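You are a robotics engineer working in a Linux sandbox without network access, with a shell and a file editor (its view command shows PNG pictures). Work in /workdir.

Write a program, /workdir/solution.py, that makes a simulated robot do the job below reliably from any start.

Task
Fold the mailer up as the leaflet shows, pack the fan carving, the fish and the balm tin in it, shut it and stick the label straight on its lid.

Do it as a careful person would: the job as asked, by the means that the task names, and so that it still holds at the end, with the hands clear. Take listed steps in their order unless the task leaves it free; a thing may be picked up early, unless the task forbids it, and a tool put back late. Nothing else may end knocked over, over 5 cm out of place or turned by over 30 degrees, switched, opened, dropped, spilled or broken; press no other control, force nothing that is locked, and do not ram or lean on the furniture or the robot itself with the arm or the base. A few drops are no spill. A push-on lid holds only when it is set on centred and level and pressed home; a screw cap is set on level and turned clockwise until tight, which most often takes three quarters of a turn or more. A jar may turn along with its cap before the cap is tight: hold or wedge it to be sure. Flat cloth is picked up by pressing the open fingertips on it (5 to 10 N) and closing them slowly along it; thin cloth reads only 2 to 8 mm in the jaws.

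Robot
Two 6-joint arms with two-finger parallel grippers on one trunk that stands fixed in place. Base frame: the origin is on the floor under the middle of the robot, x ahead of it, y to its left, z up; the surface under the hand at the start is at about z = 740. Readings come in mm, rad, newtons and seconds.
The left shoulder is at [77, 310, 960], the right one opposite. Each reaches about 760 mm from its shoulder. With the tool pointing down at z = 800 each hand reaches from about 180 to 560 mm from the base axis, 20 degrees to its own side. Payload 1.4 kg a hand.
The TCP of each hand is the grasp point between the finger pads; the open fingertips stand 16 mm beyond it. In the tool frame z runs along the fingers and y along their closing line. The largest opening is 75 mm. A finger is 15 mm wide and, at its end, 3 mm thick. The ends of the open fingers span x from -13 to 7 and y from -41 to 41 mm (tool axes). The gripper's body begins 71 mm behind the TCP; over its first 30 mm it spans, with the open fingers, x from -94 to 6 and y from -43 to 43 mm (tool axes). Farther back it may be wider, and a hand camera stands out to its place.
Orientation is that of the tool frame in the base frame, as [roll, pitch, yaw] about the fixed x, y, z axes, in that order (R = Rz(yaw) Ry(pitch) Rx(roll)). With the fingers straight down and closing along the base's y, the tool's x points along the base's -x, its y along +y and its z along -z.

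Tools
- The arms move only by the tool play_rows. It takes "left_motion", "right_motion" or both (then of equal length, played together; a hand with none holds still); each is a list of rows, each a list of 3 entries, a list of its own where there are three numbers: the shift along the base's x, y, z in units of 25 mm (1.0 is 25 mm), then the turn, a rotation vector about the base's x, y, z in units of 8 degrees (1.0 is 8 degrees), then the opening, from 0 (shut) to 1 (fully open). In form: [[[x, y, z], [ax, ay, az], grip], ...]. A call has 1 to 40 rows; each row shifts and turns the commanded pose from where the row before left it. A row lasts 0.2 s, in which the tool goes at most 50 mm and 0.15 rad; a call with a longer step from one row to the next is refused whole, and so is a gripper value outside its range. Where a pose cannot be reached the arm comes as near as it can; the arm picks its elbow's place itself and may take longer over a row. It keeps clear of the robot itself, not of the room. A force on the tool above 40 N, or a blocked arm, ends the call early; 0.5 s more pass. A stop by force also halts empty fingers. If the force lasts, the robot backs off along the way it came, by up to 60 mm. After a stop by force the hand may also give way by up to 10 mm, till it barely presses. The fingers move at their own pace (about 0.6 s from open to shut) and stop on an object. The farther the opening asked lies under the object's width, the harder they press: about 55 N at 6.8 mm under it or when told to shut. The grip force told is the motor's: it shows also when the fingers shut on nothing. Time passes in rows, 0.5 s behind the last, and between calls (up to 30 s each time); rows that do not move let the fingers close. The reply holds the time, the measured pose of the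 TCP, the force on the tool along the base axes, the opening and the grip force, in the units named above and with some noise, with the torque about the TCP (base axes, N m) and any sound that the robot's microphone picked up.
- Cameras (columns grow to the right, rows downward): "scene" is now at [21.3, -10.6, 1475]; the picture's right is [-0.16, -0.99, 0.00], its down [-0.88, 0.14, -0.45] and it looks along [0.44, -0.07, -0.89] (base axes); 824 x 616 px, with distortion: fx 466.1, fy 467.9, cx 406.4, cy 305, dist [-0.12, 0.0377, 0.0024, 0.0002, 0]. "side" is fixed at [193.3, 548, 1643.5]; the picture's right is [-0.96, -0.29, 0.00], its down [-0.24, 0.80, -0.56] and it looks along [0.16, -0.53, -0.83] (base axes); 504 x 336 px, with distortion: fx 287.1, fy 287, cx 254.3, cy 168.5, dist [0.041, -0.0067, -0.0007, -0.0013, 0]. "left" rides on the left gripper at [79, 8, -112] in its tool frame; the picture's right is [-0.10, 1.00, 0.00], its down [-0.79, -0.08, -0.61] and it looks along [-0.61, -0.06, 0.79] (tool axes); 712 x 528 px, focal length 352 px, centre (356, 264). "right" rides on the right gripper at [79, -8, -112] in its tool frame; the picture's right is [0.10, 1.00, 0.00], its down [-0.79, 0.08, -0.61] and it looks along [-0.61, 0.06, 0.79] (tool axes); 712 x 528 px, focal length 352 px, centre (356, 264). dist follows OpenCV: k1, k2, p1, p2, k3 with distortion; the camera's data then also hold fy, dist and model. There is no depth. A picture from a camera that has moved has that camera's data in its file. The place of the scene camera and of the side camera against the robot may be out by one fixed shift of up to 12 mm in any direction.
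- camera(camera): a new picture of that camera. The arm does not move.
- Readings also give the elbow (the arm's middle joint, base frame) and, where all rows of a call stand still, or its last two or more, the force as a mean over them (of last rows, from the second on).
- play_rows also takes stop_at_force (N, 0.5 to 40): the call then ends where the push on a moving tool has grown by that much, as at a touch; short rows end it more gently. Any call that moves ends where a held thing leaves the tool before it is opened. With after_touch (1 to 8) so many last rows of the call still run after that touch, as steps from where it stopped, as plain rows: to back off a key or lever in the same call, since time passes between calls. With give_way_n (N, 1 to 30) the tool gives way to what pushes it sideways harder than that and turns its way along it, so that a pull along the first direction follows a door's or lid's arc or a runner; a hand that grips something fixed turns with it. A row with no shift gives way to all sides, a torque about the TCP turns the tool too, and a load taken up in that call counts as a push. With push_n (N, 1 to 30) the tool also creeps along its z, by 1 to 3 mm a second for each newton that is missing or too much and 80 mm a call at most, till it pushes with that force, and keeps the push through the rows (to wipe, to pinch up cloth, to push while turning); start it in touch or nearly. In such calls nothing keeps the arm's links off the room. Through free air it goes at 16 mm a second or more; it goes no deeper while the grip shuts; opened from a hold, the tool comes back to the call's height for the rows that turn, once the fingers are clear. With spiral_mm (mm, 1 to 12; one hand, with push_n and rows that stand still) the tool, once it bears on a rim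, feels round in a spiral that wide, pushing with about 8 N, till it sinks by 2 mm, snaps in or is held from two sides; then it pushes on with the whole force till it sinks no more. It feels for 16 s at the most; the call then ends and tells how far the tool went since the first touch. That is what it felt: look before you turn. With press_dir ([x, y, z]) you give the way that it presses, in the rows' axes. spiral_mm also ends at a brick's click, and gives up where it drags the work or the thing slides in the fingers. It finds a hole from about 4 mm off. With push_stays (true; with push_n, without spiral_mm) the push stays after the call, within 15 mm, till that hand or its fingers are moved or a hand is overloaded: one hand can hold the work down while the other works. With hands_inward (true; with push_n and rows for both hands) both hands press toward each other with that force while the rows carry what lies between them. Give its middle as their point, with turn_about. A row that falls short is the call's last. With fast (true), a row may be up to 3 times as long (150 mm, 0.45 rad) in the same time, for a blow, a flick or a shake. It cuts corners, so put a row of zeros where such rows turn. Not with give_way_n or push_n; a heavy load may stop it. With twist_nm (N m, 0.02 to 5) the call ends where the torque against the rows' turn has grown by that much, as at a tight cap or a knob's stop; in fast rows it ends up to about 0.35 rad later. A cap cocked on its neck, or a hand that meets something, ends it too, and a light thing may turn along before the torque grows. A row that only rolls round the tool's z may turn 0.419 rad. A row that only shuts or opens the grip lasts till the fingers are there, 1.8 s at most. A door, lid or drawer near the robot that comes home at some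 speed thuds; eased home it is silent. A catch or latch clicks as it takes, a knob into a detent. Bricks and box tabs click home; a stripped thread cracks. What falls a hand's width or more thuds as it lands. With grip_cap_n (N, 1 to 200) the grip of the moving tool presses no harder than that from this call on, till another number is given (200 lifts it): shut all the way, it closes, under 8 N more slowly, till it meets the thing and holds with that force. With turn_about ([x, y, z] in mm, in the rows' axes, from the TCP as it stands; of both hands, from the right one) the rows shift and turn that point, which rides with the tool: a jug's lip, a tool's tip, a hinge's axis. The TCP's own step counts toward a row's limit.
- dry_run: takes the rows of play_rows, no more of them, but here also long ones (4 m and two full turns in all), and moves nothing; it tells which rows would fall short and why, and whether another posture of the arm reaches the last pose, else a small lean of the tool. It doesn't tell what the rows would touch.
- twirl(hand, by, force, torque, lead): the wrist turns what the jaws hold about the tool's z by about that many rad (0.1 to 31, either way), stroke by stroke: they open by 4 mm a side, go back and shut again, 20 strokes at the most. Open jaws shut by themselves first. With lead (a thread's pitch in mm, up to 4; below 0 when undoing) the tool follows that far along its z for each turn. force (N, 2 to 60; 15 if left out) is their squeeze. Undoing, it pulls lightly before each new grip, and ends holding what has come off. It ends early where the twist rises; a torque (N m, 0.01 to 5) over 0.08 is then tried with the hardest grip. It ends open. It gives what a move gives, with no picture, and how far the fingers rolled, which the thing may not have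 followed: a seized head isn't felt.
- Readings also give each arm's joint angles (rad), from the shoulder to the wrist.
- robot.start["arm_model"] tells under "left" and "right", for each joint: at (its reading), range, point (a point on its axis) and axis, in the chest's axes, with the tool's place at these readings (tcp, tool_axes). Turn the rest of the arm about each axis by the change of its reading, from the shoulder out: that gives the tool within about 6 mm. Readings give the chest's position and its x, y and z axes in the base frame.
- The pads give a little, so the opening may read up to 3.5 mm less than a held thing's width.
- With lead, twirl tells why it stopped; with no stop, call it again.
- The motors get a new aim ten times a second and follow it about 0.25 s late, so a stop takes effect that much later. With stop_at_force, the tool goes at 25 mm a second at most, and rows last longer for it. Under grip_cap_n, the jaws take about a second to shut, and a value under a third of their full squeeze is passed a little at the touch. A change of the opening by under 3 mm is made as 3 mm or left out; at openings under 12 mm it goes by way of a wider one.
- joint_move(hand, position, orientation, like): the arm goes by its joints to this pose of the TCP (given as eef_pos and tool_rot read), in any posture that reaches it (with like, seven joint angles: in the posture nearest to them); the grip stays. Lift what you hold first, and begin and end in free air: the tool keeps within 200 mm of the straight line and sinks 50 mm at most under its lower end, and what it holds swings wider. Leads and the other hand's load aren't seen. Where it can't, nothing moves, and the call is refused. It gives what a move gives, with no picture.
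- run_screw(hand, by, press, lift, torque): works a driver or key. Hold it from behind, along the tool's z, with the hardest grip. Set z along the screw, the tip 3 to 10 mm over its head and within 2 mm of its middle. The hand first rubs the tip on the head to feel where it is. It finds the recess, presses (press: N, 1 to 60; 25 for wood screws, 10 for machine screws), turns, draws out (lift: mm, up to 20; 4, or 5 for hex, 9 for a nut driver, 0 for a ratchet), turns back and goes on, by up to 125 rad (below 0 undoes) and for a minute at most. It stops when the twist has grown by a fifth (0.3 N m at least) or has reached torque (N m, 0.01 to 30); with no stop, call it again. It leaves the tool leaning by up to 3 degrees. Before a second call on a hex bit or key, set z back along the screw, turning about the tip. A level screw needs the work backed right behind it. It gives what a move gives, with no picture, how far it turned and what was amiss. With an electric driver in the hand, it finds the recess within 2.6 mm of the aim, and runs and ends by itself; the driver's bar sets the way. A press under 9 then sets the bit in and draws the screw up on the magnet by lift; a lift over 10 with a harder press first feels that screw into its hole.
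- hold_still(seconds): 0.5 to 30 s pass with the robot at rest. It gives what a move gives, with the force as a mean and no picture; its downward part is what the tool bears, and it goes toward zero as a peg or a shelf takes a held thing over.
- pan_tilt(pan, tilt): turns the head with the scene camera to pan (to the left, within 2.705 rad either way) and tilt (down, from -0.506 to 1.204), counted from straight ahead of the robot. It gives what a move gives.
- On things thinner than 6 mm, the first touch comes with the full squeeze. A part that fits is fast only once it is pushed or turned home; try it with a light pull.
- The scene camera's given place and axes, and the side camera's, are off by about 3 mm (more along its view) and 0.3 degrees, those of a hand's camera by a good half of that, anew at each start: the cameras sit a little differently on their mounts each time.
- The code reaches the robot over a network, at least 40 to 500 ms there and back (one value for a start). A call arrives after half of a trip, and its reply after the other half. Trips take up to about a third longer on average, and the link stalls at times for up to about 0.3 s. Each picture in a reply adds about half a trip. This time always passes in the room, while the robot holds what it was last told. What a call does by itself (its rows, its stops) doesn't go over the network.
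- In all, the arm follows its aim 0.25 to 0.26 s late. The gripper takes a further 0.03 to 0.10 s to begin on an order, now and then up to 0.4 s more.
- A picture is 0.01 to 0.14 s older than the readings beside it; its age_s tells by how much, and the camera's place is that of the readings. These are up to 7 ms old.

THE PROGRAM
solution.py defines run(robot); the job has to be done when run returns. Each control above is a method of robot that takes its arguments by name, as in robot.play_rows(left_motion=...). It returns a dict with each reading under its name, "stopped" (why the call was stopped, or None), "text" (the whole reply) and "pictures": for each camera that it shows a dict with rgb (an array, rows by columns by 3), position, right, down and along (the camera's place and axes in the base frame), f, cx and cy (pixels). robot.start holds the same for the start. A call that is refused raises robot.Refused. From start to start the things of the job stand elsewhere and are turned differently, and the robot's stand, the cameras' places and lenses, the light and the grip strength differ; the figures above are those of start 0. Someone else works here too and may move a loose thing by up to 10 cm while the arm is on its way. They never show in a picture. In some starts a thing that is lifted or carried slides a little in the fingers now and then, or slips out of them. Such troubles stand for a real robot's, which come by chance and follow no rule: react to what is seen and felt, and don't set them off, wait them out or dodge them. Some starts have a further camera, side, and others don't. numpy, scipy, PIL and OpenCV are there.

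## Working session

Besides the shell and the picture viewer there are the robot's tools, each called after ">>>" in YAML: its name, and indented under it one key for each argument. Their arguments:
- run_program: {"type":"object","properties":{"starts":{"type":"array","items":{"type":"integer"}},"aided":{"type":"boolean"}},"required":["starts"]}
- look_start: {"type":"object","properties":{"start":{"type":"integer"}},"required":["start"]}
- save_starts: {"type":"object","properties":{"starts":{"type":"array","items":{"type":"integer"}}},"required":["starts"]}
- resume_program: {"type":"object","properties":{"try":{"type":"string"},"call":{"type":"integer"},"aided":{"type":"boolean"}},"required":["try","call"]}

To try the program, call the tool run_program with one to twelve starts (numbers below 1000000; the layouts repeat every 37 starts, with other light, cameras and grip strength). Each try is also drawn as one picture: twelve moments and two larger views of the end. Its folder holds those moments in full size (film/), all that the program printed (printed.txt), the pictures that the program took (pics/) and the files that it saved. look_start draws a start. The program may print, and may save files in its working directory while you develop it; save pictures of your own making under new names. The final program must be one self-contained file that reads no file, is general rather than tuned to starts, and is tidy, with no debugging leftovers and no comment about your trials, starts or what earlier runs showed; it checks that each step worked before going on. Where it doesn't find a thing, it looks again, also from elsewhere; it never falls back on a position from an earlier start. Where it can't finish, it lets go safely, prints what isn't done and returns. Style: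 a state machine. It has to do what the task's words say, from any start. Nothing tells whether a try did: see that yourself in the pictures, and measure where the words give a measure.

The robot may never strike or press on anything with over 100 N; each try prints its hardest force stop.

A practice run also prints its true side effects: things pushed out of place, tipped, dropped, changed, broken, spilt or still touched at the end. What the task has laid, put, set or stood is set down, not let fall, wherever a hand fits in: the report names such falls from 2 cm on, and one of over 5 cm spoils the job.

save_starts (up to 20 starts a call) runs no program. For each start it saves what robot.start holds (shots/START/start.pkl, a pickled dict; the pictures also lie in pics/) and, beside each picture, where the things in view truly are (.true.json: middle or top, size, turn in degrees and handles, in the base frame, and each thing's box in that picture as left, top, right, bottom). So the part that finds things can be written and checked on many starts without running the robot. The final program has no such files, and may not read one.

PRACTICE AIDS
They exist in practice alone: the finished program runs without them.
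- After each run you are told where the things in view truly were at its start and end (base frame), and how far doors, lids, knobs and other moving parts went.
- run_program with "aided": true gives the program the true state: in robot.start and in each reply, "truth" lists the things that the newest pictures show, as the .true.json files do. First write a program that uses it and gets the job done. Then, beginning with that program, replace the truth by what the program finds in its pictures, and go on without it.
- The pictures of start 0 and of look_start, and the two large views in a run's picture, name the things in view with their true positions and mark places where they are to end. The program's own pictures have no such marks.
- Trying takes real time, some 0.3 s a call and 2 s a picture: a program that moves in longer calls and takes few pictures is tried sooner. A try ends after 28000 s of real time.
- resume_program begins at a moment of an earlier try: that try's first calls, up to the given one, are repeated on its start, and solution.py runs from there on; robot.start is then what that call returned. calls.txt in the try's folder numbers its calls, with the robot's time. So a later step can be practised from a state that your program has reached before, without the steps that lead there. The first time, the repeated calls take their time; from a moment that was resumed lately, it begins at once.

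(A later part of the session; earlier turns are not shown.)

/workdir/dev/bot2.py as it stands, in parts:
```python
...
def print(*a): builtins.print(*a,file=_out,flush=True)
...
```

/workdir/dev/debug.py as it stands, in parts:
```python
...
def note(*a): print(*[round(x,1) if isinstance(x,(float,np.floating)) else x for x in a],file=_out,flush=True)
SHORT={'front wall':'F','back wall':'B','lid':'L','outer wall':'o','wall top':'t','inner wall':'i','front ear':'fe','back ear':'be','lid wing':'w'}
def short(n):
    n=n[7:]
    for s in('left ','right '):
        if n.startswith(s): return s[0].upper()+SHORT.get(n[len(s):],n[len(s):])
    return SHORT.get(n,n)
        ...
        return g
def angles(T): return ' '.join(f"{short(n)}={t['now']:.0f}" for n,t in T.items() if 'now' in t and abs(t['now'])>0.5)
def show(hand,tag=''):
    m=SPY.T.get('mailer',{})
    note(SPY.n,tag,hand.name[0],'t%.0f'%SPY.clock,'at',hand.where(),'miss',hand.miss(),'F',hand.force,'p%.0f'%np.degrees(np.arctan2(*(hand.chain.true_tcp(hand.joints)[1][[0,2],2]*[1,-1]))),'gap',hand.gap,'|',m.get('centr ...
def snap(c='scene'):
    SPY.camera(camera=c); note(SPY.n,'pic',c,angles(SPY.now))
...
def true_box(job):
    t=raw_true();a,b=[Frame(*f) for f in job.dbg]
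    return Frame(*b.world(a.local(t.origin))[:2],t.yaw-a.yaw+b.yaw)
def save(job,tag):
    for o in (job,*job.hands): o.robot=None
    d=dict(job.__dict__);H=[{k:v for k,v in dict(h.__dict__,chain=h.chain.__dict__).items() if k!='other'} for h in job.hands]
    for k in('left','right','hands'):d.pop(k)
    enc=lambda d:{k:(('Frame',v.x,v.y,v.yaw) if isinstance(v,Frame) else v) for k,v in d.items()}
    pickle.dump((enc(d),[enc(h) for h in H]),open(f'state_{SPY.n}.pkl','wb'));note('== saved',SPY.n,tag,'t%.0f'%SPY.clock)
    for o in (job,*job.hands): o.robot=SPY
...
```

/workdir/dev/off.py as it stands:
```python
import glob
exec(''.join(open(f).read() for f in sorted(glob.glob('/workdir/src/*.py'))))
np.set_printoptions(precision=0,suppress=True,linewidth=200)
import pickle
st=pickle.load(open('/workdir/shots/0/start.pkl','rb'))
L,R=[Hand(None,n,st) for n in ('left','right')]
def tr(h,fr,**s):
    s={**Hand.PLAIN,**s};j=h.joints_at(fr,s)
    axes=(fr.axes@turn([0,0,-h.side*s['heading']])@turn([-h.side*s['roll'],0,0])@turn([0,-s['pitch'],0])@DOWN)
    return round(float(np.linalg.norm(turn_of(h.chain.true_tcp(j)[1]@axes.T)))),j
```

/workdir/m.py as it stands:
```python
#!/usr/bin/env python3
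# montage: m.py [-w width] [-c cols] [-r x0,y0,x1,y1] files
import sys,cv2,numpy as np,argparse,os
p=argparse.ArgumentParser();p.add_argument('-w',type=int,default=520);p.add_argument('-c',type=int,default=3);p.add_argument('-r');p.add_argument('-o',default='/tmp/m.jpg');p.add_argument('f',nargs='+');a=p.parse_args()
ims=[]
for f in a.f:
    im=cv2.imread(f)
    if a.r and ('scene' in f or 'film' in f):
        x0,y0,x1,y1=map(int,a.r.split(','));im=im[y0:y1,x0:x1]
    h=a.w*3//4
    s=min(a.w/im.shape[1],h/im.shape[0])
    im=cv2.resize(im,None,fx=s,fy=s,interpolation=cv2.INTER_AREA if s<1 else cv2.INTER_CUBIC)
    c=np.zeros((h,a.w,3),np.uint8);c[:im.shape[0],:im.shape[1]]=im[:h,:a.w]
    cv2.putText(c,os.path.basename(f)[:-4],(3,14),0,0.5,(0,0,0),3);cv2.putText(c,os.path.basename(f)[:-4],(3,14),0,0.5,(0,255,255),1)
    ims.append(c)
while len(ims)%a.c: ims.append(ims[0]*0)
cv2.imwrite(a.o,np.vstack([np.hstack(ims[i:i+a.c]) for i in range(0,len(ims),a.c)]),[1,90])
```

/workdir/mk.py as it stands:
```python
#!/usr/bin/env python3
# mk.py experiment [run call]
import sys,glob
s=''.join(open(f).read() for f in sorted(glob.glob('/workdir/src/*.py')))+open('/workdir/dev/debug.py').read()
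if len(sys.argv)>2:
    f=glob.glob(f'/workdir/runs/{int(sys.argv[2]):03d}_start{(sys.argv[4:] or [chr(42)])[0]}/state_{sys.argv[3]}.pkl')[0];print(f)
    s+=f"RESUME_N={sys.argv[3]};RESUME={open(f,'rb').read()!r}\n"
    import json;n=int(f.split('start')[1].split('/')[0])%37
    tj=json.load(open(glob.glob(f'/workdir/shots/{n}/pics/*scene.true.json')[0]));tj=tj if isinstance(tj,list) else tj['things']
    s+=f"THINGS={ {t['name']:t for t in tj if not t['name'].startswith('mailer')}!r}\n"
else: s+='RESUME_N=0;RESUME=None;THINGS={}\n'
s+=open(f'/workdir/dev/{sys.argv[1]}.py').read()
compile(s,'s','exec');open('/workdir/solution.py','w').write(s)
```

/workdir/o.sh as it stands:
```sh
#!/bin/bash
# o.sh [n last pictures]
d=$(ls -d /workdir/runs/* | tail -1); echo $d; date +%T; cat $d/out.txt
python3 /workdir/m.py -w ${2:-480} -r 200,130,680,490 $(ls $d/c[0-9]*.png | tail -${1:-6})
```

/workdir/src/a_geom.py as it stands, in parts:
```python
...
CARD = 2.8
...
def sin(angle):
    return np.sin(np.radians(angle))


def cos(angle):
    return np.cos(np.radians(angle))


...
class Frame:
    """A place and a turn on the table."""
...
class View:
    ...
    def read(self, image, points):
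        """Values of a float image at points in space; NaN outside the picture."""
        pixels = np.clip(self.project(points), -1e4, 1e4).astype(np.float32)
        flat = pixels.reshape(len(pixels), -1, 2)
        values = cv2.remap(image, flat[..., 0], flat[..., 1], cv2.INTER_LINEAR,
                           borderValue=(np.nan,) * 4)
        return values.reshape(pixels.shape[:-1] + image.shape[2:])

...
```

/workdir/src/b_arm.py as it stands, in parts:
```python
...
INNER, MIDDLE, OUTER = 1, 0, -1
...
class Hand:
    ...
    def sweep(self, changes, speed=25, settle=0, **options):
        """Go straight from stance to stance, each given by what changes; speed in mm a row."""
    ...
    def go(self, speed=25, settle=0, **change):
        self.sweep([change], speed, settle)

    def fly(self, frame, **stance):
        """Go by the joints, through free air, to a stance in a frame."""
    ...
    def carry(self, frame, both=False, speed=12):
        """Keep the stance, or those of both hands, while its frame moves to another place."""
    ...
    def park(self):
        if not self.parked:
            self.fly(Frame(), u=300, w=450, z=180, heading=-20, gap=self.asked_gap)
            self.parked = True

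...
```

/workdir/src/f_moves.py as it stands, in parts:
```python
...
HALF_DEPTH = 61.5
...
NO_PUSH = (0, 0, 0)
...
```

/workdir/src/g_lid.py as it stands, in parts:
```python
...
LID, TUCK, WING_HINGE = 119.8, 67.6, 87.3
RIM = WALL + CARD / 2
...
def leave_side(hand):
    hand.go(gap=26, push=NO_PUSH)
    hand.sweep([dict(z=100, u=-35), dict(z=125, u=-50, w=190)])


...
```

>>> resume_program:
  try: "057_start28"
  call: 379
  aided: true

```text
start 28: the program ran to its end; ended at 468 s after 57 calls; force stops 0; side effects: none; picture: runs/058_start28/film.png
truly, at the start (base frame, mm): mailer middle [341.0, -122.0, 741.0], turned -86.0 degrees; fan carving middle [563.0, 209.0, 757.0], turned -92.0 degrees; mailer inside top [345.0, -122.0, 743.0], turned -86.0 degrees; fish middle [483.0, 213.0, 757.0], turned -92.0 degrees; balm tin middle [403.0, 215.0, 757.0], turned -92.0 degrees; label middle [462.0, -435.0, 815.0], turned -90.0 degrees; mailer front wall middle [243.0, -130.0, 741.0], turned to 0.0 degrees (shut 90.0, open 0.0); mailer back wall middle [439.0, -115.0, 741.0], turned to -0.0 degrees (shut 90.0, open 0.0); mailer right outer wall middle [351.0, -257.0, 741.0], turned to 0.0 degrees (shut 90.0, open 0.0); mailer left outer wall middle [331.0, 12.0, 741.0], turned to 0.0 degrees (shut 90.0, open 0.0); yellow duster middle [308.0, 366.0, 758.0], its own corners [[218.0, 404.0, 741.0], [199.0, 359.0, 741.0], [398.0, 365.0, 741.0], [348.0, 435.0, 743.0]], 31% lying open; mailer right front ear middle [253.0, -252.0, 741.0], turned to -0.0 degrees (shut 90.0, open 0.0); mailer left front ear middle [235.0, -7.0, 741.0], turned to -0.0 degrees (shut 90.0, open 0.0); mailer right back ear middle [446.0, -238.0, 741.0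], turned to 0.0 degrees (shut 90.0, open 0.0); mailer left back ear middle [428.0, 7.0, 741.0], turned to 0.0 degrees (shut 90.0, open 0.0); mailer right wall top middle [354.0, -297.0, 741.0], turned to 0.0 degrees (shut 90.0, open 0.0)
truly, at the end (base frame, mm): mailer middle [328.0, -33.0, 741.0], turned -90.0 degrees; fan carving middle [563.0, 209.0, 757.0], turned -92.0 degrees; mailer inside top [332.0, -33.0, 743.0], turned -90.0 degrees; fish middle [483.0, 213.0, 757.0], turned -92.0 degrees; balm tin middle [403.0, 215.0, 757.0], turned -92.0 degrees; label middle [462.0, -435.0, 815.0], turned -90.0 degrees; mailer left lid wing middle [362.0, 52.0, 875.0], turned to 95.2 degrees (shut 90.0, open 0.0); mailer right lid wing middle [363.0, -113.0, 875.0], turned to 103.6 degrees (shut 90.0, open 0.0); mailer left wall top middle [327.0, 62.0, 815.0], turned to 83.5 degrees (shut 90.0, open 0.0); mailer right wall top middle [328.0, -128.0, 815.0], turned to 79.2 degrees (shut 90.0, open 0.0); mailer left outer wall middle [327.0, 65.0, 778.0], turned to 89.7 degrees (shut 90.0, open 0.0); mailer left back ear middle [361.0, 62.0, 777.0], turned to 89.6 degrees (shut 90.0, open 0.0); mailer left inner wall middle [327.0, 58.0, 779.0], turned to 95.9 degrees (shut 90.0, open 0.0); mailer left front ear middle [293.0, 62.0, 777.0], turned to 89.6 degrees (shut 90.0, open 0.0); mailer right outer wall middle [328.0, -132.0, 778.0], turned to 89.7 degrees (shut 90.0, open 0.0); mailer right back ear middle [362.0, -128.0, 777.0], turned to 89.6 degrees (shut 90.0, open 0.0)
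truly, parts that move: mailer front wall turns from 90 (shut) to 0 (open) degrees: 0 at the start, 0 to 89.3 on the way, 89.3 at the end; mailer back wall turns from 90 (shut) to 0 (open) degrees: -0 at the start, -0 to 90.1 on the way, 90.1 at the end; mailer right outer wall turns from 90 (shut) to 0 (open) degrees: 0 at the start, 0 to 90.4 on the way, 89.7 at the end; mailer left outer wall turns from 90 (shut) to 0 (open) degrees: 0 at the start, 0 to 90.3 on the way, 89.7 at the end; mailer right front ear turns from 90 (shut) to 0 (open) degrees: -0 at the start, -0 to 90 on the way, 89.6 at the end; mailer left front ear turns from 90 (shut) to 0 (open) degrees: -0 at the start, -0 to 90 on the way, 89.6 at the end; mailer right back ear turns from 90 (shut) to 0 (open) degrees: 0 at the start, 0 to 91.9 on the way, 89.6 at the end; mailer left back ear turns from 90 (shut) to 0 (open) degrees: 0 at the start, 0 to 89.6 on the way, 89.6 at the end
```

```bash
cd /workdir; ./o.sh 3 520
```

```text
/workdir/runs/058_start28
13:03:56
387 holding l t418 at [-26.3  95.7  39.5] miss [-1.3  0.7 -2.5] F [-0.8  0.  10.4] p18 gap 8.9 | [354.0, -103.0, 741.0] -89.0 0 Lfe=90 Lt=84 Li=97 Lo=90 F=89 B=89 Ri=99 Rfe=90
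== saved 393 held t422
399 wing 50 r t431 at [ 41.3 117.5 126.9] miss [ 7.6  2.  -1.1] F [ 5.2 -4.8 -0.9] p3 gap 41.8 | [317.0, -45.0, 742.0] -91.0 0 Lfe=90 Rw=15 Lt=84 Li=96 Lo=90 F=89 Rt=80 Rbe=90 Ro=90
401 wing 90 r t432 at [ 26.5  92.4 124.4] miss [ 5.5  3.6 -3.6] F [ 5.9 -4.5 -1.2] p3 gap 54.0 | [317.0, -45.0, 742.0] -92.0 1 Lfe=90 Lt=84 Li=96 Lo=90 Rw=77 Rt=80 F=89 Rbe=90 L=6 Ri=100
403 wing 130 r t434 at [ 27.8  63.9 124.7] miss [-2.   2.4 -3.3] F [ 1.  -3.1 -2.4] p1 gap 36.6 | [318.0, -44.0, 743.0] -91.0 1 Rw=128 Lfe=90 Lt=84 Li=96 Lo=90 Rt=80 L=-1 Rbe=90 F=89 Ri=100
  NEAR 405 right card 7 step 2/4 finger tuck
405 wing 165 r t436 at [ 48.6  50.1 124.7] miss [-2.1  3.  -3.3] F [-5.7 -2.6  1.3] p1 gap 14.4 | [319.0, -44.0, 743.0] -90.0 1 Rw=162 Lfe=90 Lt=84 Li=96 Lo=90 L=-2 Rt=79 F=89 Rbe=90 Ri=100
407 wing squeezed r t437 at [ 58.8  49.2 125.1] miss [-3.2  2.1 -2.9] F [-4.7 -0.6  1.9] p1 gap 7.0 | [320.0, -44.0, 743.0] -90.0 1 Rw=172 Lfe=90 Lt=84 Li=96 Lo=90 L=-1 Rt=79 F=89 Rbe=90 Ri=100
410 pic scene Rw=172 Lfe=90 Lt=84 Li=96 Lo=90 L=-1 Rt=79 F=89 Rbe=90 Ri=100
== saved 414 one t442
420 wing 50 l t452 at [ 38.6 118.5 125. ] miss [ 5.  3. -3.] F [5.9 3.4 0.2] p1 gap 41.8 | [319.0, -44.0, 742.0] -89.0 0 Rw=172 Lw=37 Rt=79 Lt=84 Rbe=90 Ri=100 Ro=90 tuck flap=-1 B=90
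422 wing 90 l t453 at [ 22.8  92.4 123.8] miss [ 1.8  3.6 -4.2] F [2.4 4.1 0.4] p1 gap 54.4 | [317.0, -45.0, 742.0] -88.0 0 Rw=172 Lw=82 L=-1 Lt=84 Rt=79 Rbe=90 Ri=100 Li=96 Lo=90 Ro=90
424 wing 130 l t455 at [ 29.2  64.3 124.1] miss [-0.7  2.8 -3.9] F [-3.6  3.4  1.4] p-1 gap 37.0 | [320.0, -43.0, 742.0] -90.0 0 Rw=172 Lw=128 L=-1 Lt=84 Rt=79 Rbe=90 Li=96 Lo=90 Ri=100 Ro=90
426 wing 165 l t457 at [ 53.3  50.7 123.8] miss [ 2.7  3.6 -4.2] F [-4.2  2.3 -0.1] p1 gap 14.1 | [322.0, -42.0, 742.0] -91.0 0 Lw=164 Rw=172 Rt=79 Lt=84 Rbe=90 Ri=100 tuck flap=-1 Li=96 Ro=90
428 wing squeezed l t459 at [ 61.5  51.  123.7] miss [-0.5  3.8 -4.3] F [-5.2  3.1  0.6] p-1 gap 7.4 | [321.0, -43.0, 742.0] -90.0 0 Lw=172 Rw=172 Rt=79 Lt=84 Rbe=90 Ri=100 tuck flap=-1 Ro=90 Li=96
429 pic scene Lw=172 Rw=172 Rt=79 Lt=84 Rbe=90 Ri=100 tuck flap=-1 Ro=90 Li=96
== saved 429 two t459
431 wing left l t463 at [ 36.1 191.3 167.9] miss [ 2.1  1.3 -2.1] F [-3.5 -1.9  0. ] p-1 gap 73.6 | [322.0, -42.0, 742.0] -91.0 0 Rw=172 Rt=79 Rbe=90 Ri=100 Ro=90 B=90 tuck flap=-1 Lw=95 Rfe=90
  NEAR 435 right card 8 step 0/15 finger tuck
435 wing left r t467 at [ 35.  190.3 168.9] miss [ 1.   0.3 -1.1] F [-3.1  2.7  0.2] p1 gap 74.0 | [328.0, -33.0, 741.0] -90.0 0 Lw=95 Rw=104 Lt=84 Rt=79 Lo=90 Li=96 Lfe=90 Ro=90 Rbe=90 Ri=100
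436 pic scene Lw=95 Rw=104 Lt=84 Rt=79 Lo=90 Li=96 Lfe=90 Ro=90 Rbe=90 Ri=100
== saved 436 x t467
```

View /tmp/m.jpg

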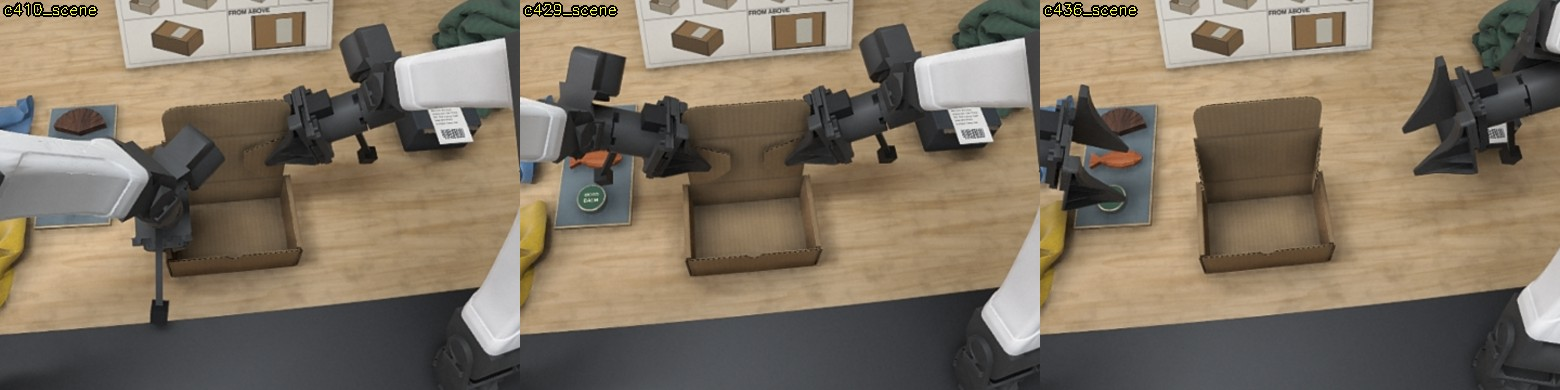

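```bash
cd /workdir; cat >> src/g_lid.py <<'E'


def on_lid(lid, radius):
    """The place (u, z) on the lid's outer face, so far from its hinge, when it is shut by an angle."""
    return np.array([HALF_DEPTH, RIM]) + radius * np.array([-sin(lid), cos(lid)]) + CARD / 2 * np.array([cos(lid), sin(lid)])


def on_tuck(lid, tuck, radius):
    """The place (u, z) on the tuck flap's outer face, so far from its hinge."""
    return on_lid(lid, LID) - on_lid(lid, 0) + on_lid(lid + tuck, radius)


def at(place, **rest):
    return dict(u=place[0], z=place[1], **rest)


def astride(lid, tuck, down_lid=45, down_tuck=45, **rest):
    """The stance with the inner fingertip on the tuck flap and the outer one on the lid."""
    front = on_tuck(lid, tuck, down_tuck)
    du, dz = on_lid(lid, LID - down_lid) - front
    return at(front, finger=INNER, gap=np.hypot(du, dz), roll=-np.degrees(np.arctan2(dz, du)), **rest)


def start_tuck(hand, box):
    """Pinch the upright tuck flap and bend it forward."""
    hand.fly(box, u=40, w=170, z=270, heading=90, pitch=50, gap=50)
    hand.sweep([dict(u=HALF_DEPTH + 2, w=110, z=270), dict(w=35, z=RIM + LID + 30, pitch=42)], speed=20)
    hand.go(gap=0)
    show(hand, 'tuck pinched')
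    hand.sweep([at(on_tuck(0, angle, 30), roll=-angle, push=(0, 0, -6)) for angle in range(0, 71, 10)], settle=5)
    show(hand, 'tuck bent')
    hand.sweep([at(on_tuck(0, 35, 30), roll=-35, push=NO_PUSH)])
    hand.go(gap=30)
    hand.sweep([at(on_tuck(0, 35, 85), w=60)])
    show(hand, 'tuck left')


def fold_tuck(hand):
    hand.sweep([at(on_tuck(0, 5, 80), roll=0, finger=INNER, gap=8, w=30), at(on_tuck(0, 15, 50), w=15)], speed=16)
    for angles in (30, 50, 70), (90, 100), (110,):
        arc = [on_tuck(0, angle, 48) for angle in angles]
        hand.sweep([at(place, gap=HALF_DEPTH + 5 - place[0]) for place in arc], speed=8)
        show(hand, 'tuck %d' % angles[-1])


def shut_lid(hand):
    for lids in (0, 15), (30, 42), (52, 60), (66,):
        hand.sweep([astride(lid, 114, np.interp(lid, (0, 35, 66), (20, 48, 48)), 48, push=(0, 0, -4)) for lid in lids], speed=8)
        show(hand, 'lid %d' % lids[-1])
E
cat > dev/x7.py <<'E'
def experiment(job):
    L,R=job.hands
    L.park()
    start_tuck(R,true_box(job));snap();save(job,'started')
    R.frame=true_box(job);fold_tuck(R);snap();save(job,'folded')
    shut_lid(R);snap();save(job,'x')
E
./mk.py x7 58 436
```

```text
/workdir/runs/058_start28/state_436.pkl
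```

>>> resume_program:
  try: "058_start28"
  call: 436
  aided: true

```text
start 28: the program ran to its end; ended at 505 s after 35 calls; force stops 0; side effects: parcel lid is still touched; parcel right side is still touched; picture: runs/059_start28/film.png
truly, at the start (base frame, mm): mailer middle [341.0, -122.0, 741.0], turned -86.0 degrees; fan carving middle [563.0, 209.0, 757.0], turned -92.0 degrees; mailer inside top [345.0, -122.0, 743.0], turned -86.0 degrees; fish middle [483.0, 213.0, 757.0], turned -92.0 degrees; balm tin middle [403.0, 215.0, 757.0], turned -92.0 degrees; label middle [462.0, -435.0, 815.0], turned -90.0 degrees; mailer front wall middle [243.0, -130.0, 741.0], turned to 0.0 degrees (shut 90.0, open 0.0); mailer back wall middle [439.0, -115.0, 741.0], turned to -0.0 degrees (shut 90.0, open 0.0); mailer right outer wall middle [351.0, -257.0, 741.0], turned to 0.0 degrees (shut 90.0, open 0.0); mailer left outer wall middle [331.0, 12.0, 741.0], turned to 0.0 degrees (shut 90.0, open 0.0); yellow duster middle [308.0, 366.0, 758.0], its own corners [[218.0, 404.0, 741.0], [199.0, 359.0, 741.0], [398.0, 365.0, 741.0], [348.0, 435.0, 743.0]], 31% lying open; mailer right front ear middle [253.0, -252.0, 741.0], turned to -0.0 degrees (shut 90.0, open 0.0); mailer left front ear middle [235.0, -7.0, 741.0], turned to -0.0 degrees (shut 90.0, open 0.0); mailer right back ear middle [446.0, -238.0, 741.0], turned to 0.0 degrees (shut 90.0, open 0.0); mailer left back ear middle [428.0, 7.0, 741.0], turned to 0.0 degrees (shut 90.0, open 0.0); mailer right wall top middle [354.0, -297.0, 741.0], turned to 0.0 degrees (shut 90.0, open 0.0)
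truly, at the end (base frame, mm): mailer middle [243.0, -16.0, 741.0], turned -102.0 degrees; fan carving middle [563.0, 209.0, 757.0], turned -92.0 degrees; mailer inside top [247.0, -16.0, 743.0], turned -102.0 degrees; fish middle [483.0, 213.0, 757.0], turned -92.0 degrees; balm tin middle [403.0, 215.0, 757.0], turned -92.0 degrees; label middle [462.0, -435.0, 815.0], turned -90.0 degrees; mailer lid middle [255.0, -18.0, 851.0], turned to 51.0 degrees (shut 90.0, open 0.0); mailer back wall middle [302.0, -28.0, 778.0], turned to 91.1 degrees (shut 90.0, open 0.0); mailer right lid wing middle [222.0, -94.0, 830.0], turned to 102.8 degrees (shut 90.0, open 0.0); mailer right wall top middle [222.0, -109.0, 815.0], turned to 79.1 degrees (shut 90.0, open 0.0); mailer right inner wall middle [223.0, -105.0, 780.0], turned to 100.3 degrees (shut 90.0, open 0.0); mailer right outer wall middle [222.0, -112.0, 778.0], turned to 89.7 degrees (shut 90.0, open 0.0); mailer left lid wing middle [257.0, 68.0, 830.0], turned to 95.0 degrees (shut 90.0, open 0.0); mailer left wall top middle [263.0, 77.0, 815.0], turned to 83.5 degrees (shut 90.0, open 0.0); mailer tuck flap middle [177.0, -1.0, 893.0], turned to 29.4 degrees (shut 90.0, open 0.0); mailer front wall middle [182.0, -2.0, 778.0], turned to 89.5 degrees (shut 90.0, open 0.0)
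truly, parts that move: mailer front wall turns from 90 (shut) to 0 (open) degrees: 0 at the start, 0 to 89.5 on the way, 89.5 at the end; mailer back wall turns from 90 (shut) to 0 (open) degrees: -0 at the start, -0 to 91.1 on the way, 91.1 at the end; mailer right outer wall turns from 90 (shut) to 0 (open) degrees: 0 at the start, 0 to 89.7 on the way, 89.7 at the end; mailer left outer wall turns from 90 (shut) to 0 (open) degrees: 0 at the start, 0 to 90.3 on the way, 89.7 at the end; mailer right front ear turns from 90 (shut) to 0 (open) degrees: -0 at the start, -0 to 89.6 on the way, 89.6 at the end; mailer left front ear turns from 90 (shut) to 0 (open) degrees: -0 at the start, -0 to -0 on the way, -0 at the end; mailer right back ear turns from 90 (shut) to 0 (open) degrees: 0 at the start, 0 to 0 on the way, 0 at the end; mailer left back ear turns from 90 (shut) to 0 (open) degrees: 0 at the start, 0 to 0 on the way, 0 at the end
```

```bash
cd /workdir; ./o.sh 3 520
```

```text
/workdir/runs/059_start28
13:09:30
444 tuck pinched r t479 at [ 62.9  35.7 222.4] miss [-0.6  0.7 -1.8] F [4.4 1.4 5.9] p0 gap 2.2 | [328.0, -33.0, 742.0] -90.0 0 Rw=104 Lw=95 Rt=79 B=90 Ri=100 Ro=90 Lt=84
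446 tuck bent r t483 at [ 32.6  34.3 205.6] miss [-1.2 -0.7 -0.1] F [-1.  -1.1  6.2] p70 gap 2.2 | [343.0, -30.0, 741.0] -89.0 0 tuck flap=62 Rw=103 L=7 Rt=79 Lw=95 Ri=100 Ro=90 Rfe=90 B=90 F=89
452 tuck left r t488 at [ 15.5  58.7 267.1] miss [ 1.7 -1.3  2.5] F [-0.3  0.9 -3. ] p36 gap 30.0 | [335.0, -32.0, 741.0] -90.0 0 tuck flap=31 Rw=103 L=1 Rt=79 Lw=95 Ri=100 Ro=90 Rfe=90 B=90
453 pic scene tuck flap=31 Rw=103 L=1 Rt=79 Lw=95 Ri=100 Ro=90 Rfe=90 F=89
== saved 453 started t488
457 tuck 70 r t494 at [ 18.8  13.3 213.3] miss [ 1.9 -1.7  1.4] F [4.6 1.4 3.1] p0 gap 49.6 | [335.0, -32.0, 741.0] -90.0 0 tuck flap=36 L=11 Rw=103 Lw=95 Rt=79 B=91 Lt=84 Ri=100 Ro=90
459 tuck 100 r t496 at [ 19.7  12.1 190.3] miss [ 5.7 -2.9  3.1] F [-0.3 -0.6  4.6] p1 gap 52.5 | [334.0, -31.0, 741.0] -90.0 0 tuck flap=32 L=19 Rw=103 Lw=95 Rt=79 B=91 Lt=84 Ri=100 Ro=90
461 tuck 110 r t497 at [ 11.2  12.  185.3] miss [-4.7 -3.   6.2] F [-0.9 -3.1 11.1] p-1 gap 50.0 | [330.0, -31.0, 741.0] -91.0 0 tuck flap=31 L=22 Rw=103 Lw=95 Rt=79 B=91 Lt=84 Ri=100 Ro=90 Rfe=90
462 pic scene tuck flap=31 L=22 Rw=103 Lw=95 Rt=79 B=91 Lt=84 Ri=100 Ro=90 Rfe=90
== saved 462 folded t497
  NEAR 464 right card 8 step 4/5 finger tuck
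464 lid 15 r t499 at [ -9.2  18.6 157.7] miss [-1.5  3.6 -3.3] F [4.9 0.9 0.5] p-2 gap 48.8 | [282.0, -28.0, 742.0] -100.0 0 L=10 tuck flap=30 Rw=103 Lw=95 B=91 Rt=79 Ri=100 Lt=84 Ro=90 Rfe=90
  NEAR 466 right card 7 step 5/8 body tuck
466 lid 42 r t502 at [-41.8  18.6 117.4] miss [-2.3  3.6 -2.8] F [5.6 1.2 0.1] p8 gap 54.4 | [247.0, -20.0, 742.0] -105.0 0 L=16 Rw=103 B=91 tuck flap=30 Rt=79 Lw=95 Ri=100 Ro=90 Lt=84 Rfe=90
  NEAR 468 right card 7 step 1/7 finger tuck
468 lid 60 r t504 at [-46.8  16.4  86.8] miss [1.9 1.4 0. ] F [ 1.2 -0.8  6. ] p27 gap 54.4 | [243.0, -16.0, 741.0] -102.0 0 L=41 B=91 Rw=103 Rt=79 Ri=100 Ro=90 Lw=95 tuck flap=29 Rfe=90 Lt=84
  NEAR 470 right card 7 step 2/3 body lid
470 lid 66 r t505 at [-41.9  14.2  80.6] miss [ 7.4 -0.8  5.4] F [ 0.7 -3.1  8.4] p36 gap 54.0 | [243.0, -16.0, 741.0] -102.0 0 L=51 B=91 Rw=103 Rt=79 Ri=100 Ro=90 Lw=95 Rfe=90 Lt=84 tuck flap=29
471 pic scene L=51 B=91 Rw=103 Rt=79 Ri=100 Ro=90 Lw=95 Rfe=90 Lt=84 tuck flap=29
== saved 471 x t505
```

View /tmp/m.jpg

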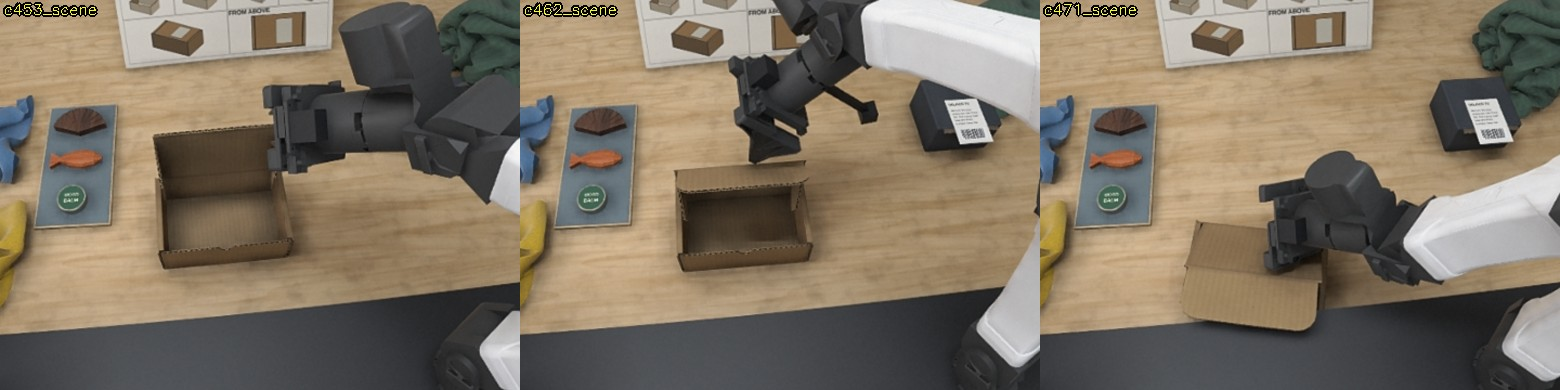

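```bash
cd /workdir; python3 - <<'E'
exec(open('/workdir/dev/off.py').read())
for X,Y in ((330,-35),(360,-35),(360,-100)):
  b=Frame(X,Y,0)
  for h in (L,R):
   for p in (45,60,75,90):
    print(X,Y,h.name,p,[tr(h,b,w=60,heading=90,pitch=p,roll=-a,**at(on_tuck(0,a,38)))[0] for a in range(0,151,15)],tr(h,b,w=60,heading=90,pitch=p,roll=-105,**at(on_tuck(0,105,38)))[1])
E
```

```text
330 -35 left 45 [0, 0, 0, 0, 0, 0, 14, 34, 44, 49, 63] [-51.  -1.  68. -44.   5. 102.]
330 -35 left 60 [0, 0, 0, 0, 0, 0, 15, 32, 41, 46, 54] [-39.  -2.  69. -42. -22. 100.]
330 -35 left 75 [0, 0, 0, 0, 0, 0, 12, 24, 32, 40, 50] [-28.  10.  69. -60. -48. 100.]
330 -35 left 90 [0, 0, 0, 0, 0, 2, 7, 11, 18, 33, 46] [-20.  27.  64. -80. -70. 105.]
330 -35 right 45 [0, 0, 0, 0, 0, 0, 25, 47, 55, 57, 65] [ 37. -20.  65.  -9.   9. -99.]
330 -35 right 60 [0, 0, 0, 0, 0, 0, 23, 43, 51, 54, 61] [ 22. -16.  69. -20.  39. -97.]
330 -35 right 75 [0, 0, 0, 0, 0, 0, 16, 32, 42, 47, 58] [ 11.   4.  73. -54.  64. -96.]
330 -35 right 90 [1, 1, 0, 0, 0, 4, 9, 13, 20, 35, 50] [   5.   27.   67.  -81.   85. -105.]
360 -35 left 45 [0, 0, 0, 0, 0, 0, 11, 30, 40, 45, 61] [-46.   7.  67. -54.  -0. 101.]
360 -35 left 60 [0, 0, 0, 0, 0, 0, 11, 27, 36, 41, 53] [-34.   8.  67. -56. -26.  99.]
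360 -35 left 75 [0, 0, 0, 0, 0, 0, 8, 20, 27, 34, 47] [-25.  20.  65. -71. -51. 100.]
360 -35 left 90 [0, 0, 0, 0, 0, 0, 4, 7, 13, 28, 43] [-18.  33.  57. -83. -72. 105.]
360 -35 right 45 [0, 0, 0, 0, 0, 0, 19, 40, 49, 53, 67] [ 32. -12.  68. -27.  14. -98.]
360 -35 right 60 [0, 0, 0, 0, 0, 0, 17, 35, 45, 49, 62] [ 19.  -4.  70. -40.  42. -96.]
360 -35 right 75 [0, 0, 0, 0, 0, 0, 11, 26, 36, 43, 56] [  9.  15.  69. -67.  66. -96.]
360 -35 right 90 [1, 1, 1, 1, 0, 1, 6, 9, 15, 31, 46] [   5.   32.   60.  -85.   85. -105.]
360 -100 left 45 [0, 0, 0, 0, 0, 0, 4, 21, 32, 41, 57] [-55.  25.  58. -73.   8. 102.]
360 -100 left 60 [0, 0, 0, 0, 0, 0, 6, 19, 28, 35, 49] [-45.  22.  60. -71. -15. 101.]
360 -100 left 75 [0, 0, 0, 0, 0, 0, 4, 13, 20, 30, 43] [-36.  28.  58. -77. -39. 101.]
360 -100 left 90 [0, 0, 0, 0, 0, 0, 1, 3, 10, 25, 39] [-29.  37.  50. -84. -61. 105.]
360 -100 right 45 [0, 0, 0, 0, 0, 0, 25, 49, 57, 59, 78] [ 13. -20.  66.  -9.  32. -94.]
360 -100 right 60 [0, 0, 0, 0, 0, 0, 19, 42, 53, 59, 82] [  1.  -6.  72. -39.  59. -90.]
360 -100 right 75 [0, 0, 0, 0, 0, 0, 12, 39, 55, 77, 95] [ -6.  16.  70. -72.  81. -80.]
360 -100 right 90 [8, 92, 76, 59, 42, 34, 31, 29, 29, 30, 33] [-8. 44. 22. 85. 82. 75.]
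```

```bash
cd /workdir; python3 - <<'E'
s=open('src/g_lid.py').read()
s=s[:s.index('def start_tuck')]+'''def start_tuck(hand, box):
    """Pinch the upright tuck flap, bend it forward, and press it on down with the upper finger."""
    hand.fly(box, u=40, w=170, z=280, heading=90, pitch=50, gap=50)
    hand.sweep([dict(u=HALF_DEPTH + 2, w=110, z=280), dict(w=15, z=RIM + LID + 38, pitch=42)], speed=20)
    hand.go(gap=0)
    show(hand, 'tuck pinched')
    hand.sweep([at(on_tuck(0, angle, 40), roll=-angle, push=(0, 0, -10)) for angle in range(0, 71, 10)])
    show(hand, 'tuck bent')
    hand.sweep([dict(finger=OUTER, gap=40, push=(0, 0, -6))] + [at(on_tuck(0, angle, 40), roll=-60) for angle in (85, 100, 116)], speed=6, settle=10)
    show(hand, 'tuck pressed')
    hand.sweep([at(on_tuck(0, 85, 40)), at(on_tuck(0, 55, 42)), at(on_tuck(0, 55, 90), w=40)], speed=12)
    show(hand, 'tuck left')


def fold_tuck(hand):
    hand.sweep([at(on_tuck(0, 30, 80), finger=INNER, gap=12, w=20, roll=-40), at(on_tuck(0, 35, 56), w=5, roll=0, gap=40)], speed=16)
    for angles in (55, 70), (90, 100), (110,):
        arc = [on_tuck(0, angle, 50) for angle in angles]
        hand.sweep([at(place, gap=HALF_DEPTH + 5 - place[0], push=(0, 0, -5)) for place in arc], speed=8)
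        show(hand, 'tuck %d' % angles[-1])


def shut_lid(hand):
    for lids in (0, 15), (30, 42), (52, 60), (66,):
        hand.sweep([astride(lid, 114, np.interp(lid, (0, 35, 66), (20, 40, 40)), 50, push=(0, 0, -8)) for lid in lids], speed=8)
        show(hand, 'lid %d' % lids[-1])
'''
open('src/g_lid.py','w').write(s)
s=open('dev/debug.py').read()
s=s.replace("""def angles(T): return ' '.join(f"{short(n)}={t['now']:.0f}" for n,t in T.items() if 'now' in t and abs(t['now'])>0.5)""","""HIDE=[]
def angles(T): return ' '.join(f"{short(n)}={t['now']:.0f}" for n,t in sorted(T.items()) if 'now' in t and abs(t['now'])>0.5 and short(n) not in HIDE)
def hide_sides(): HIDE.extend(a+b for a in 'LR' for b in ('o','t','i','fe','be'))""").replace("'lid wing':'w'}","'lid wing':'w','tuck flap':'T'}")
open('dev/debug.py','w').write(s)
E
sed -i 's/L,R=job.hands/L,R=job.hands;hide_sides()/' dev/x7.py; ./mk.py x7 58 436
```

```text
/workdir/runs/058_start28/state_436.pkl
```

>>> resume_program:
  try: "058_start28"
  call: 436
  aided: true

```text
start 28: the program ran to its end; ended at 503 s after 30 calls; force stops 0; side effects: parcel lid is still touched; parcel flap is still touched; picture: runs/060_start28/film.png
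truly, at the start (base frame, mm): mailer middle [341.0, -122.0, 741.0], turned -86.0 degrees; fan carving middle [563.0, 209.0, 757.0], turned -92.0 degrees; mailer inside top [345.0, -122.0, 743.0], turned -86.0 degrees; fish middle [483.0, 213.0, 757.0], turned -92.0 degrees; balm tin middle [403.0, 215.0, 757.0], turned -92.0 degrees; label middle [462.0, -435.0, 815.0], turned -90.0 degrees; mailer front wall middle [243.0, -130.0, 741.0], turned to 0.0 degrees (shut 90.0, open 0.0); mailer back wall middle [439.0, -115.0, 741.0], turned to -0.0 degrees (shut 90.0, open 0.0); mailer right outer wall middle [351.0, -257.0, 741.0], turned to 0.0 degrees (shut 90.0, open 0.0); mailer left outer wall middle [331.0, 12.0, 741.0], turned to 0.0 degrees (shut 90.0, open 0.0); yellow duster middle [308.0, 366.0, 758.0], its own corners [[218.0, 404.0, 741.0], [199.0, 359.0, 741.0], [398.0, 365.0, 741.0], [348.0, 435.0, 743.0]], 31% lying open; mailer right front ear middle [253.0, -252.0, 741.0], turned to -0.0 degrees (shut 90.0, open 0.0); mailer left front ear middle [235.0, -7.0, 741.0], turned to -0.0 degrees (shut 90.0, open 0.0); mailer right back ear middle [446.0, -238.0, 741.0], turned to 0.0 degrees (shut 90.0, open 0.0); mailer left back ear middle [428.0, 7.0, 741.0], turned to 0.0 degrees (shut 90.0, open 0.0); mailer right wall top middle [354.0, -297.0, 741.0], turned to 0.0 degrees (shut 90.0, open 0.0)
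truly, at the end (base frame, mm): mailer middle [262.0, -59.0, 746.0], turned -98.0 degrees; fan carving middle [563.0, 209.0, 757.0], turned -92.0 degrees; fish middle [483.0, 213.0, 757.0], turned -92.0 degrees; balm tin middle [403.0, 215.0, 757.0], turned -92.0 degrees; label middle [462.0, -435.0, 815.0], turned -90.0 degrees; mailer tuck flap middle [252.0, -57.0, 926.0], turned to 69.3 degrees (shut 90.0, open 0.0); mailer lid middle [306.0, -65.0, 870.0], turned to 23.7 degrees (shut 90.0, open 0.0); mailer right lid wing middle [270.0, -141.0, 861.0], turned to 103.1 degrees (shut 90.0, open 0.0); mailer left lid wing middle [292.0, 23.0, 861.0], turned to 95.1 degrees (shut 90.0, open 0.0); mailer right wall top middle [254.0, -154.0, 819.0], turned to 78.7 degrees (shut 90.0, open 0.0); mailer front wall middle [204.0, -50.0, 786.0], turned to 89.5 degrees (shut 90.0, open 0.0); mailer back wall middle [325.0, -67.0, 778.0], turned to 91.0 degrees (shut 90.0, open 0.0); mailer left wall top middle [281.0, 35.0, 819.0], turned to 83.5 degrees (shut 90.0, open 0.0); mailer right inner wall middle [252.0, -149.0, 784.0], turned to 100.7 degrees (shut 90.0, open 0.0); mailer right outer wall middle [251.0, -156.0, 782.0], turned to 89.7 degrees (shut 90.0, open 0.0); mailer right front ear middle [218.0, -148.0, 783.0], turned to 89.6 degrees (shut 90.0, open 0.0)
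truly, parts that move: mailer front wall turns from 90 (shut) to 0 (open) degrees: 0 at the start, 0 to 89.5 on the way, 89.5 at the end; mailer back wall turns from 90 (shut) to 0 (open) degrees: -0 at the start, -0 to 91 on the way, 91 at the end; mailer right outer wall turns from 90 (shut) to 0 (open) degrees: 0 at the start, 0 to 89.7 on the way, 89.7 at the end; mailer left outer wall turns from 90 (shut) to 0 (open) degrees: 0 at the start, 0 to 89.7 on the way, 89.7 at the end; mailer right front ear turns from 90 (shut) to 0 (open) degrees: -0 at the start, -0 to 89.6 on the way, 89.6 at the end; mailer left front ear turns from 90 (shut) to 0 (open) degrees: -0 at the start, -0 to 89.6 on the way, 89.6 at the end; mailer right back ear turns from 90 (shut) to 0 (open) degrees: 0 at the start, 0 to 0 on the way, 0 at the end; mailer left back ear turns from 90 (shut) to 0 (open) degrees: 0 at the start, 0 to 0 on the way, 0 at the end
```

```bash
cd /workdir; ./o.sh 3 520
```

```text
/workdir/runs/060_start28
13:13:00
444 tuck pinched r t479 at [ 62.7  15.3 232.1] miss [-0.8  0.3 -0.1] F [2.1 0.7 2.4] p0 gap 2.2 | [328.0, -33.0, 742.0] -90.0 0 B=90 Lw=95 Rw=104
446 tuck bent r t483 at [ 24.7  16.4 208.2] miss [ 0.3  1.4 -1. ] F [-1.1 -0.1  6.4] p70 gap 2.2 | [328.0, -32.0, 747.0] -90.0 5 B=90 F=89 Lw=95 L=7 Rw=104 T=69
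448 tuck pressed r t488 at [ 30.3  12.5 197.7] miss [ 5.3 -2.5 19.8] F [-2.3  0.1  8.6] p66 gap 41.1 | [328.0, -32.0, 741.0] -90.0 0 B=91 F=90 Lw=95 L=10 Rw=103 T=54
450 tuck left r t490 at [-15.   43.  232.4] miss [ -3.6   3.  -14.6] F [ 1.6  0.6 -2.2] p57 gap 40.3 | [270.0, -55.0, 742.0] -99.0 0 B=91 Lw=95 L=2 Rw=103 T=33
451 pic scene B=91 Lw=95 L=2 Rw=103 T=33
== saved 451 started t490
455 tuck 70 r t496 at [ 11.3  10.8 207.8] miss [-3.7  5.8 -4.8] F [4.4 0.7 0.6] p7 gap 52.2 | [257.0, -61.0, 741.0] -100.0 0 B=91 Lw=95 L=-1 Rw=103 T=32
457 tuck 100 r t498 at [ 10.   11.  181.2] miss [-2.   6.  -5.7] F [-0.9 -0.6  3.8] p7 gap 55.1 | [257.0, -61.0, 742.0] -100.0 0 B=91 F=90 Lw=95 L=-1 Rw=103 T=34
459 tuck 110 r t499 at [ 10.7  10.6 173.5] miss [-3.3  5.6 -4.9] F [-0.7 -1.   5.6] p7 gap 52.2 | [257.0, -61.0, 746.0] -100.0 4 B=91 F=90 Lw=95 Rw=103 T=47
460 pic scene B=91 F=90 Lw=95 Rw=103 T=47
== saved 460 folded t499
462 lid 15 r t501 at [  5.7   6.8 161.3] miss [15.   1.8  1.5] F [-0.8 -7.3 17.4] p16 gap 50.0 | [258.0, -60.0, 747.0] -100.0 6 B=91 F=90 Lw=95 L=6 Rw=103 T=56
  NEAR 464 right card 7 step 6/8 finger tuck
464 lid 42 r t503 at [-26.2   5.8 122.2] miss [14.1  0.8  3.9] F [-3.5 -5.6 17. ] p31 gap 59.6 | [262.0, -59.0, 745.0] -98.0 4 B=91 F=90 Lw=95 L=23 Rw=103 T=69
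  NEAR 466 right card 8 step 2/7 finger tuck
 line 772, in shut_lid
    hand.sweep([astride(lid, 114, np.interp(lid, (0, 35, 66), (20, 40, 40)), 50, push=(0, 0, -8)) for lid in lids], speed=8)
    ~~~~~~~~~~^^^^^^^^^^^^^^^^^^^^^^^^^^^^^^^^^^^^^^^^^^^^^^^^^^^^^^^^^^^^^^^^^^^^^^^^^^^^^^^^^^^^^^^^^^^^^^^^^^^^^^^^^^^^^^
  File "solution.py", line 296, in sweep
    self.play(steps + steps[-1:] * settle, **options)
    ~~~~~~~~~^^^^^^^^^^^^^^^^^^^^^^^^^^^^^^^^^^^^^^^^
  File "solution.py", line 949, in play
    _play(h,steps,other,**o)
    ~~~~~^^^^^^^^^^^^^^^^^^^
  File "solution.py", line 262, in play
    raise Failed('a move is out of reach: ' + trial)
<run_path>.Failed: a move is out of reach: right hand would fall short: row 6, 7 (row 6: the arm would meet the robot's body; short by 5.0 mm and 0.052 rad; no clear posture reaches the last pose from here; it does with the tool turned by [-0.384, 0.349, 0.017] rad about the base axes)

466 pic scene B=91 F=90 Lw=95 L=24 Rw=103 T=69
```

View /tmp/m.jpg

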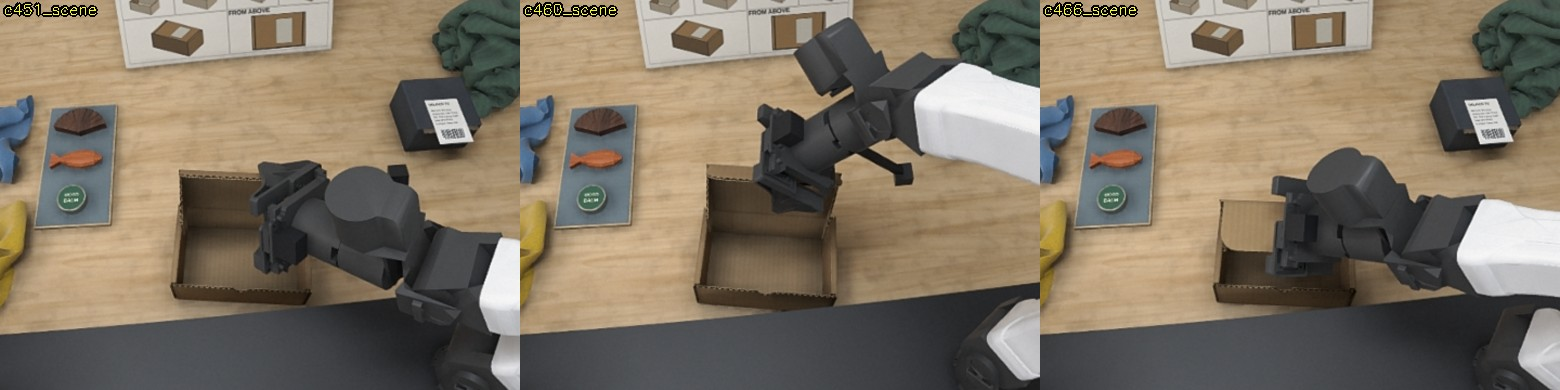

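```bash
cd /workdir; cat >> src/g_lid.py <<'E'


def hold_lid(hand, box):
    """Pinch the upright lid across the hinge of a flat wing, and hold the box down by it."""
    hand.fly(box, u=20, w=210, z=165, heading=90, pitch=70, gap=50)
    hand.sweep([dict(u=HALF_DEPTH + 2, w=175), dict(w=70, z=150)], speed=20)
    hand.go(gap=0)
    hand.go(push=(0, 0, -8))
    show(hand, 'lid held')
E
cat > dev/x7.py <<'E'
def experiment(job):
    L,R=job.hands;hide_sides()
    L.go(push=NO_PUSH);L.carry(Frame(355,-50,0));leave_side(L);hold_lid(L,true_box(job));save(job,'held')
    start_tuck(R,true_box(job));snap();save(job,'started')
    R.frame=true_box(job);fold_tuck(R);snap();save(job,'folded')
E
./mk.py x7 58 393
```

```text
/workdir/runs/058_start28/state_393.pkl
```

>>> resume_program:
  try: "058_start28"
  call: 393
  aided: true

```text
start 28: the program ran to its end; ended at 469 s after 38 calls; force stops 0; side effects: parcel lid is still touched; parcel flap is still touched; parcel left dust is still touched; picture: runs/061_start28/film.png
truly, at the start (base frame, mm): mailer middle [341.0, -122.0, 741.0], turned -86.0 degrees; fan carving middle [563.0, 209.0, 757.0], turned -92.0 degrees; mailer inside top [345.0, -122.0, 743.0], turned -86.0 degrees; fish middle [483.0, 213.0, 757.0], turned -92.0 degrees; balm tin middle [403.0, 215.0, 757.0], turned -92.0 degrees; label middle [462.0, -435.0, 815.0], turned -90.0 degrees; mailer front wall middle [243.0, -130.0, 741.0], turned to 0.0 degrees (shut 90.0, open 0.0); mailer back wall middle [439.0, -115.0, 741.0], turned to -0.0 degrees (shut 90.0, open 0.0); mailer right outer wall middle [351.0, -257.0, 741.0], turned to 0.0 degrees (shut 90.0, open 0.0); mailer left outer wall middle [331.0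, 12.0, 741.0], turned to 0.0 degrees (shut 90.0, open 0.0); yellow duster middle [308.0, 366.0, 758.0], its own corners [[218.0, 404.0, 741.0], [199.0, 359.0, 741.0], [398.0, 365.0, 741.0], [348.0, 435.0, 743.0]], 31% lying open; mailer right front ear middle [253.0, -252.0, 741.0], turned to -0.0 degrees (shut 90.0, open 0.0); mailer left front ear middle [235.0, -7.0, 741.0], turned to -0.0 degrees (shut 90.0, open 0.0); mailer right back ear middle [446.0, -238.0, 741.0], turned to 0.0 degrees (shut 90.0, open 0.0); mailer left back ear middle [428.0, 7.0, 741.0], turned to 0.0 degrees (shut 90.0, open 0.0); mailer right wall top middle [354.0, -297.0, 741.0], turned to 0.0 degrees (shut 90.0, open 0.0)
truly, at the end (base frame, mm): mailer middle [343.0, -46.0, 743.0], turned -90.0 degrees; fan carving middle [563.0, 209.0, 757.0], turned -92.0 degrees; mailer inside top [347.0, -46.0, 745.0], turned -90.0 degrees; fish middle [483.0, 213.0, 757.0], turned -92.0 degrees; balm tin middle [403.0, 215.0, 757.0], turned -92.0 degrees; label middle [462.0, -435.0, 815.0], turned -90.0 degrees; mailer tuck flap middle [377.0, -46.0, 921.0], turned to 113.6 degrees (shut 90.0, open 0.0); mailer left lid wing middle [407.0, 68.0, 874.0], turned to 0.0 degrees (shut 90.0, open 0.0); mailer lid middle [407.0, -46.0, 874.0], turned to 2.6 degrees (shut 90.0, open 0.0); mailer left wall top middle [345.0, 49.0, 817.0], turned to 83.3 degrees (shut 90.0, open 0.0); mailer right lid wing middle [407.0, -160.0, 874.0], turned to 0.1 degrees (shut 90.0, open 0.0); mailer left back ear middle [378.0, 49.0, 778.0], turned to 89.6 degrees (shut 90.0, open 0.0); mailer left inner wall middle [344.0, 45.0, 781.0], turned to 96.1 degrees (shut 90.0, open 0.0); mailer left outer wall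 middle [344.0, 52.0, 780.0], turned to 89.7 degrees (shut 90.0, open 0.0); mailer right wall top middle [345.0, -141.0, 817.0], turned to 79.8 degrees (shut 90.0, open 0.0); mailer back wall middle [406.0, -46.0, 778.0], turned to 89.3 degrees (shut 90.0, open 0.0)
truly, parts that move: mailer front wall turns from 90 (shut) to 0 (open) degrees: 0 at the start, 0 to 89.4 on the way, 89.4 at the end; mailer back wall turns from 90 (shut) to 0 (open) degrees: -0 at the start, -0 to 89.3 on the way, 89.3 at the end; mailer right outer wall turns from 90 (shut) to 0 (open) degrees: 0 at the start, 0 to 89.7 on the way, 89.7 at the end; mailer left outer wall turns from 90 (shut) to 0 (open) degrees: 0 at the start, 0 to 89.8 on the way, 89.7 at the end; mailer right front ear turns from 90 (shut) to 0 (open) degrees: -0 at the start, -0 to 89.6 on the way, 89.6 at the end; mailer left front ear turns from 90 (shut) to 0 (open) degrees: -0 at the start, -0 to -0 on the way, -0 at the end; mailer right back ear turns from 90 (shut) to 0 (open) degrees: 0 at the start, 0 to 0 on the way, 0 at the end; mailer left back ear turns from 90 (shut) to 0 (open) degrees: 0 at the start, 0 to 89.6 on the way, 89.6 at the end
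```

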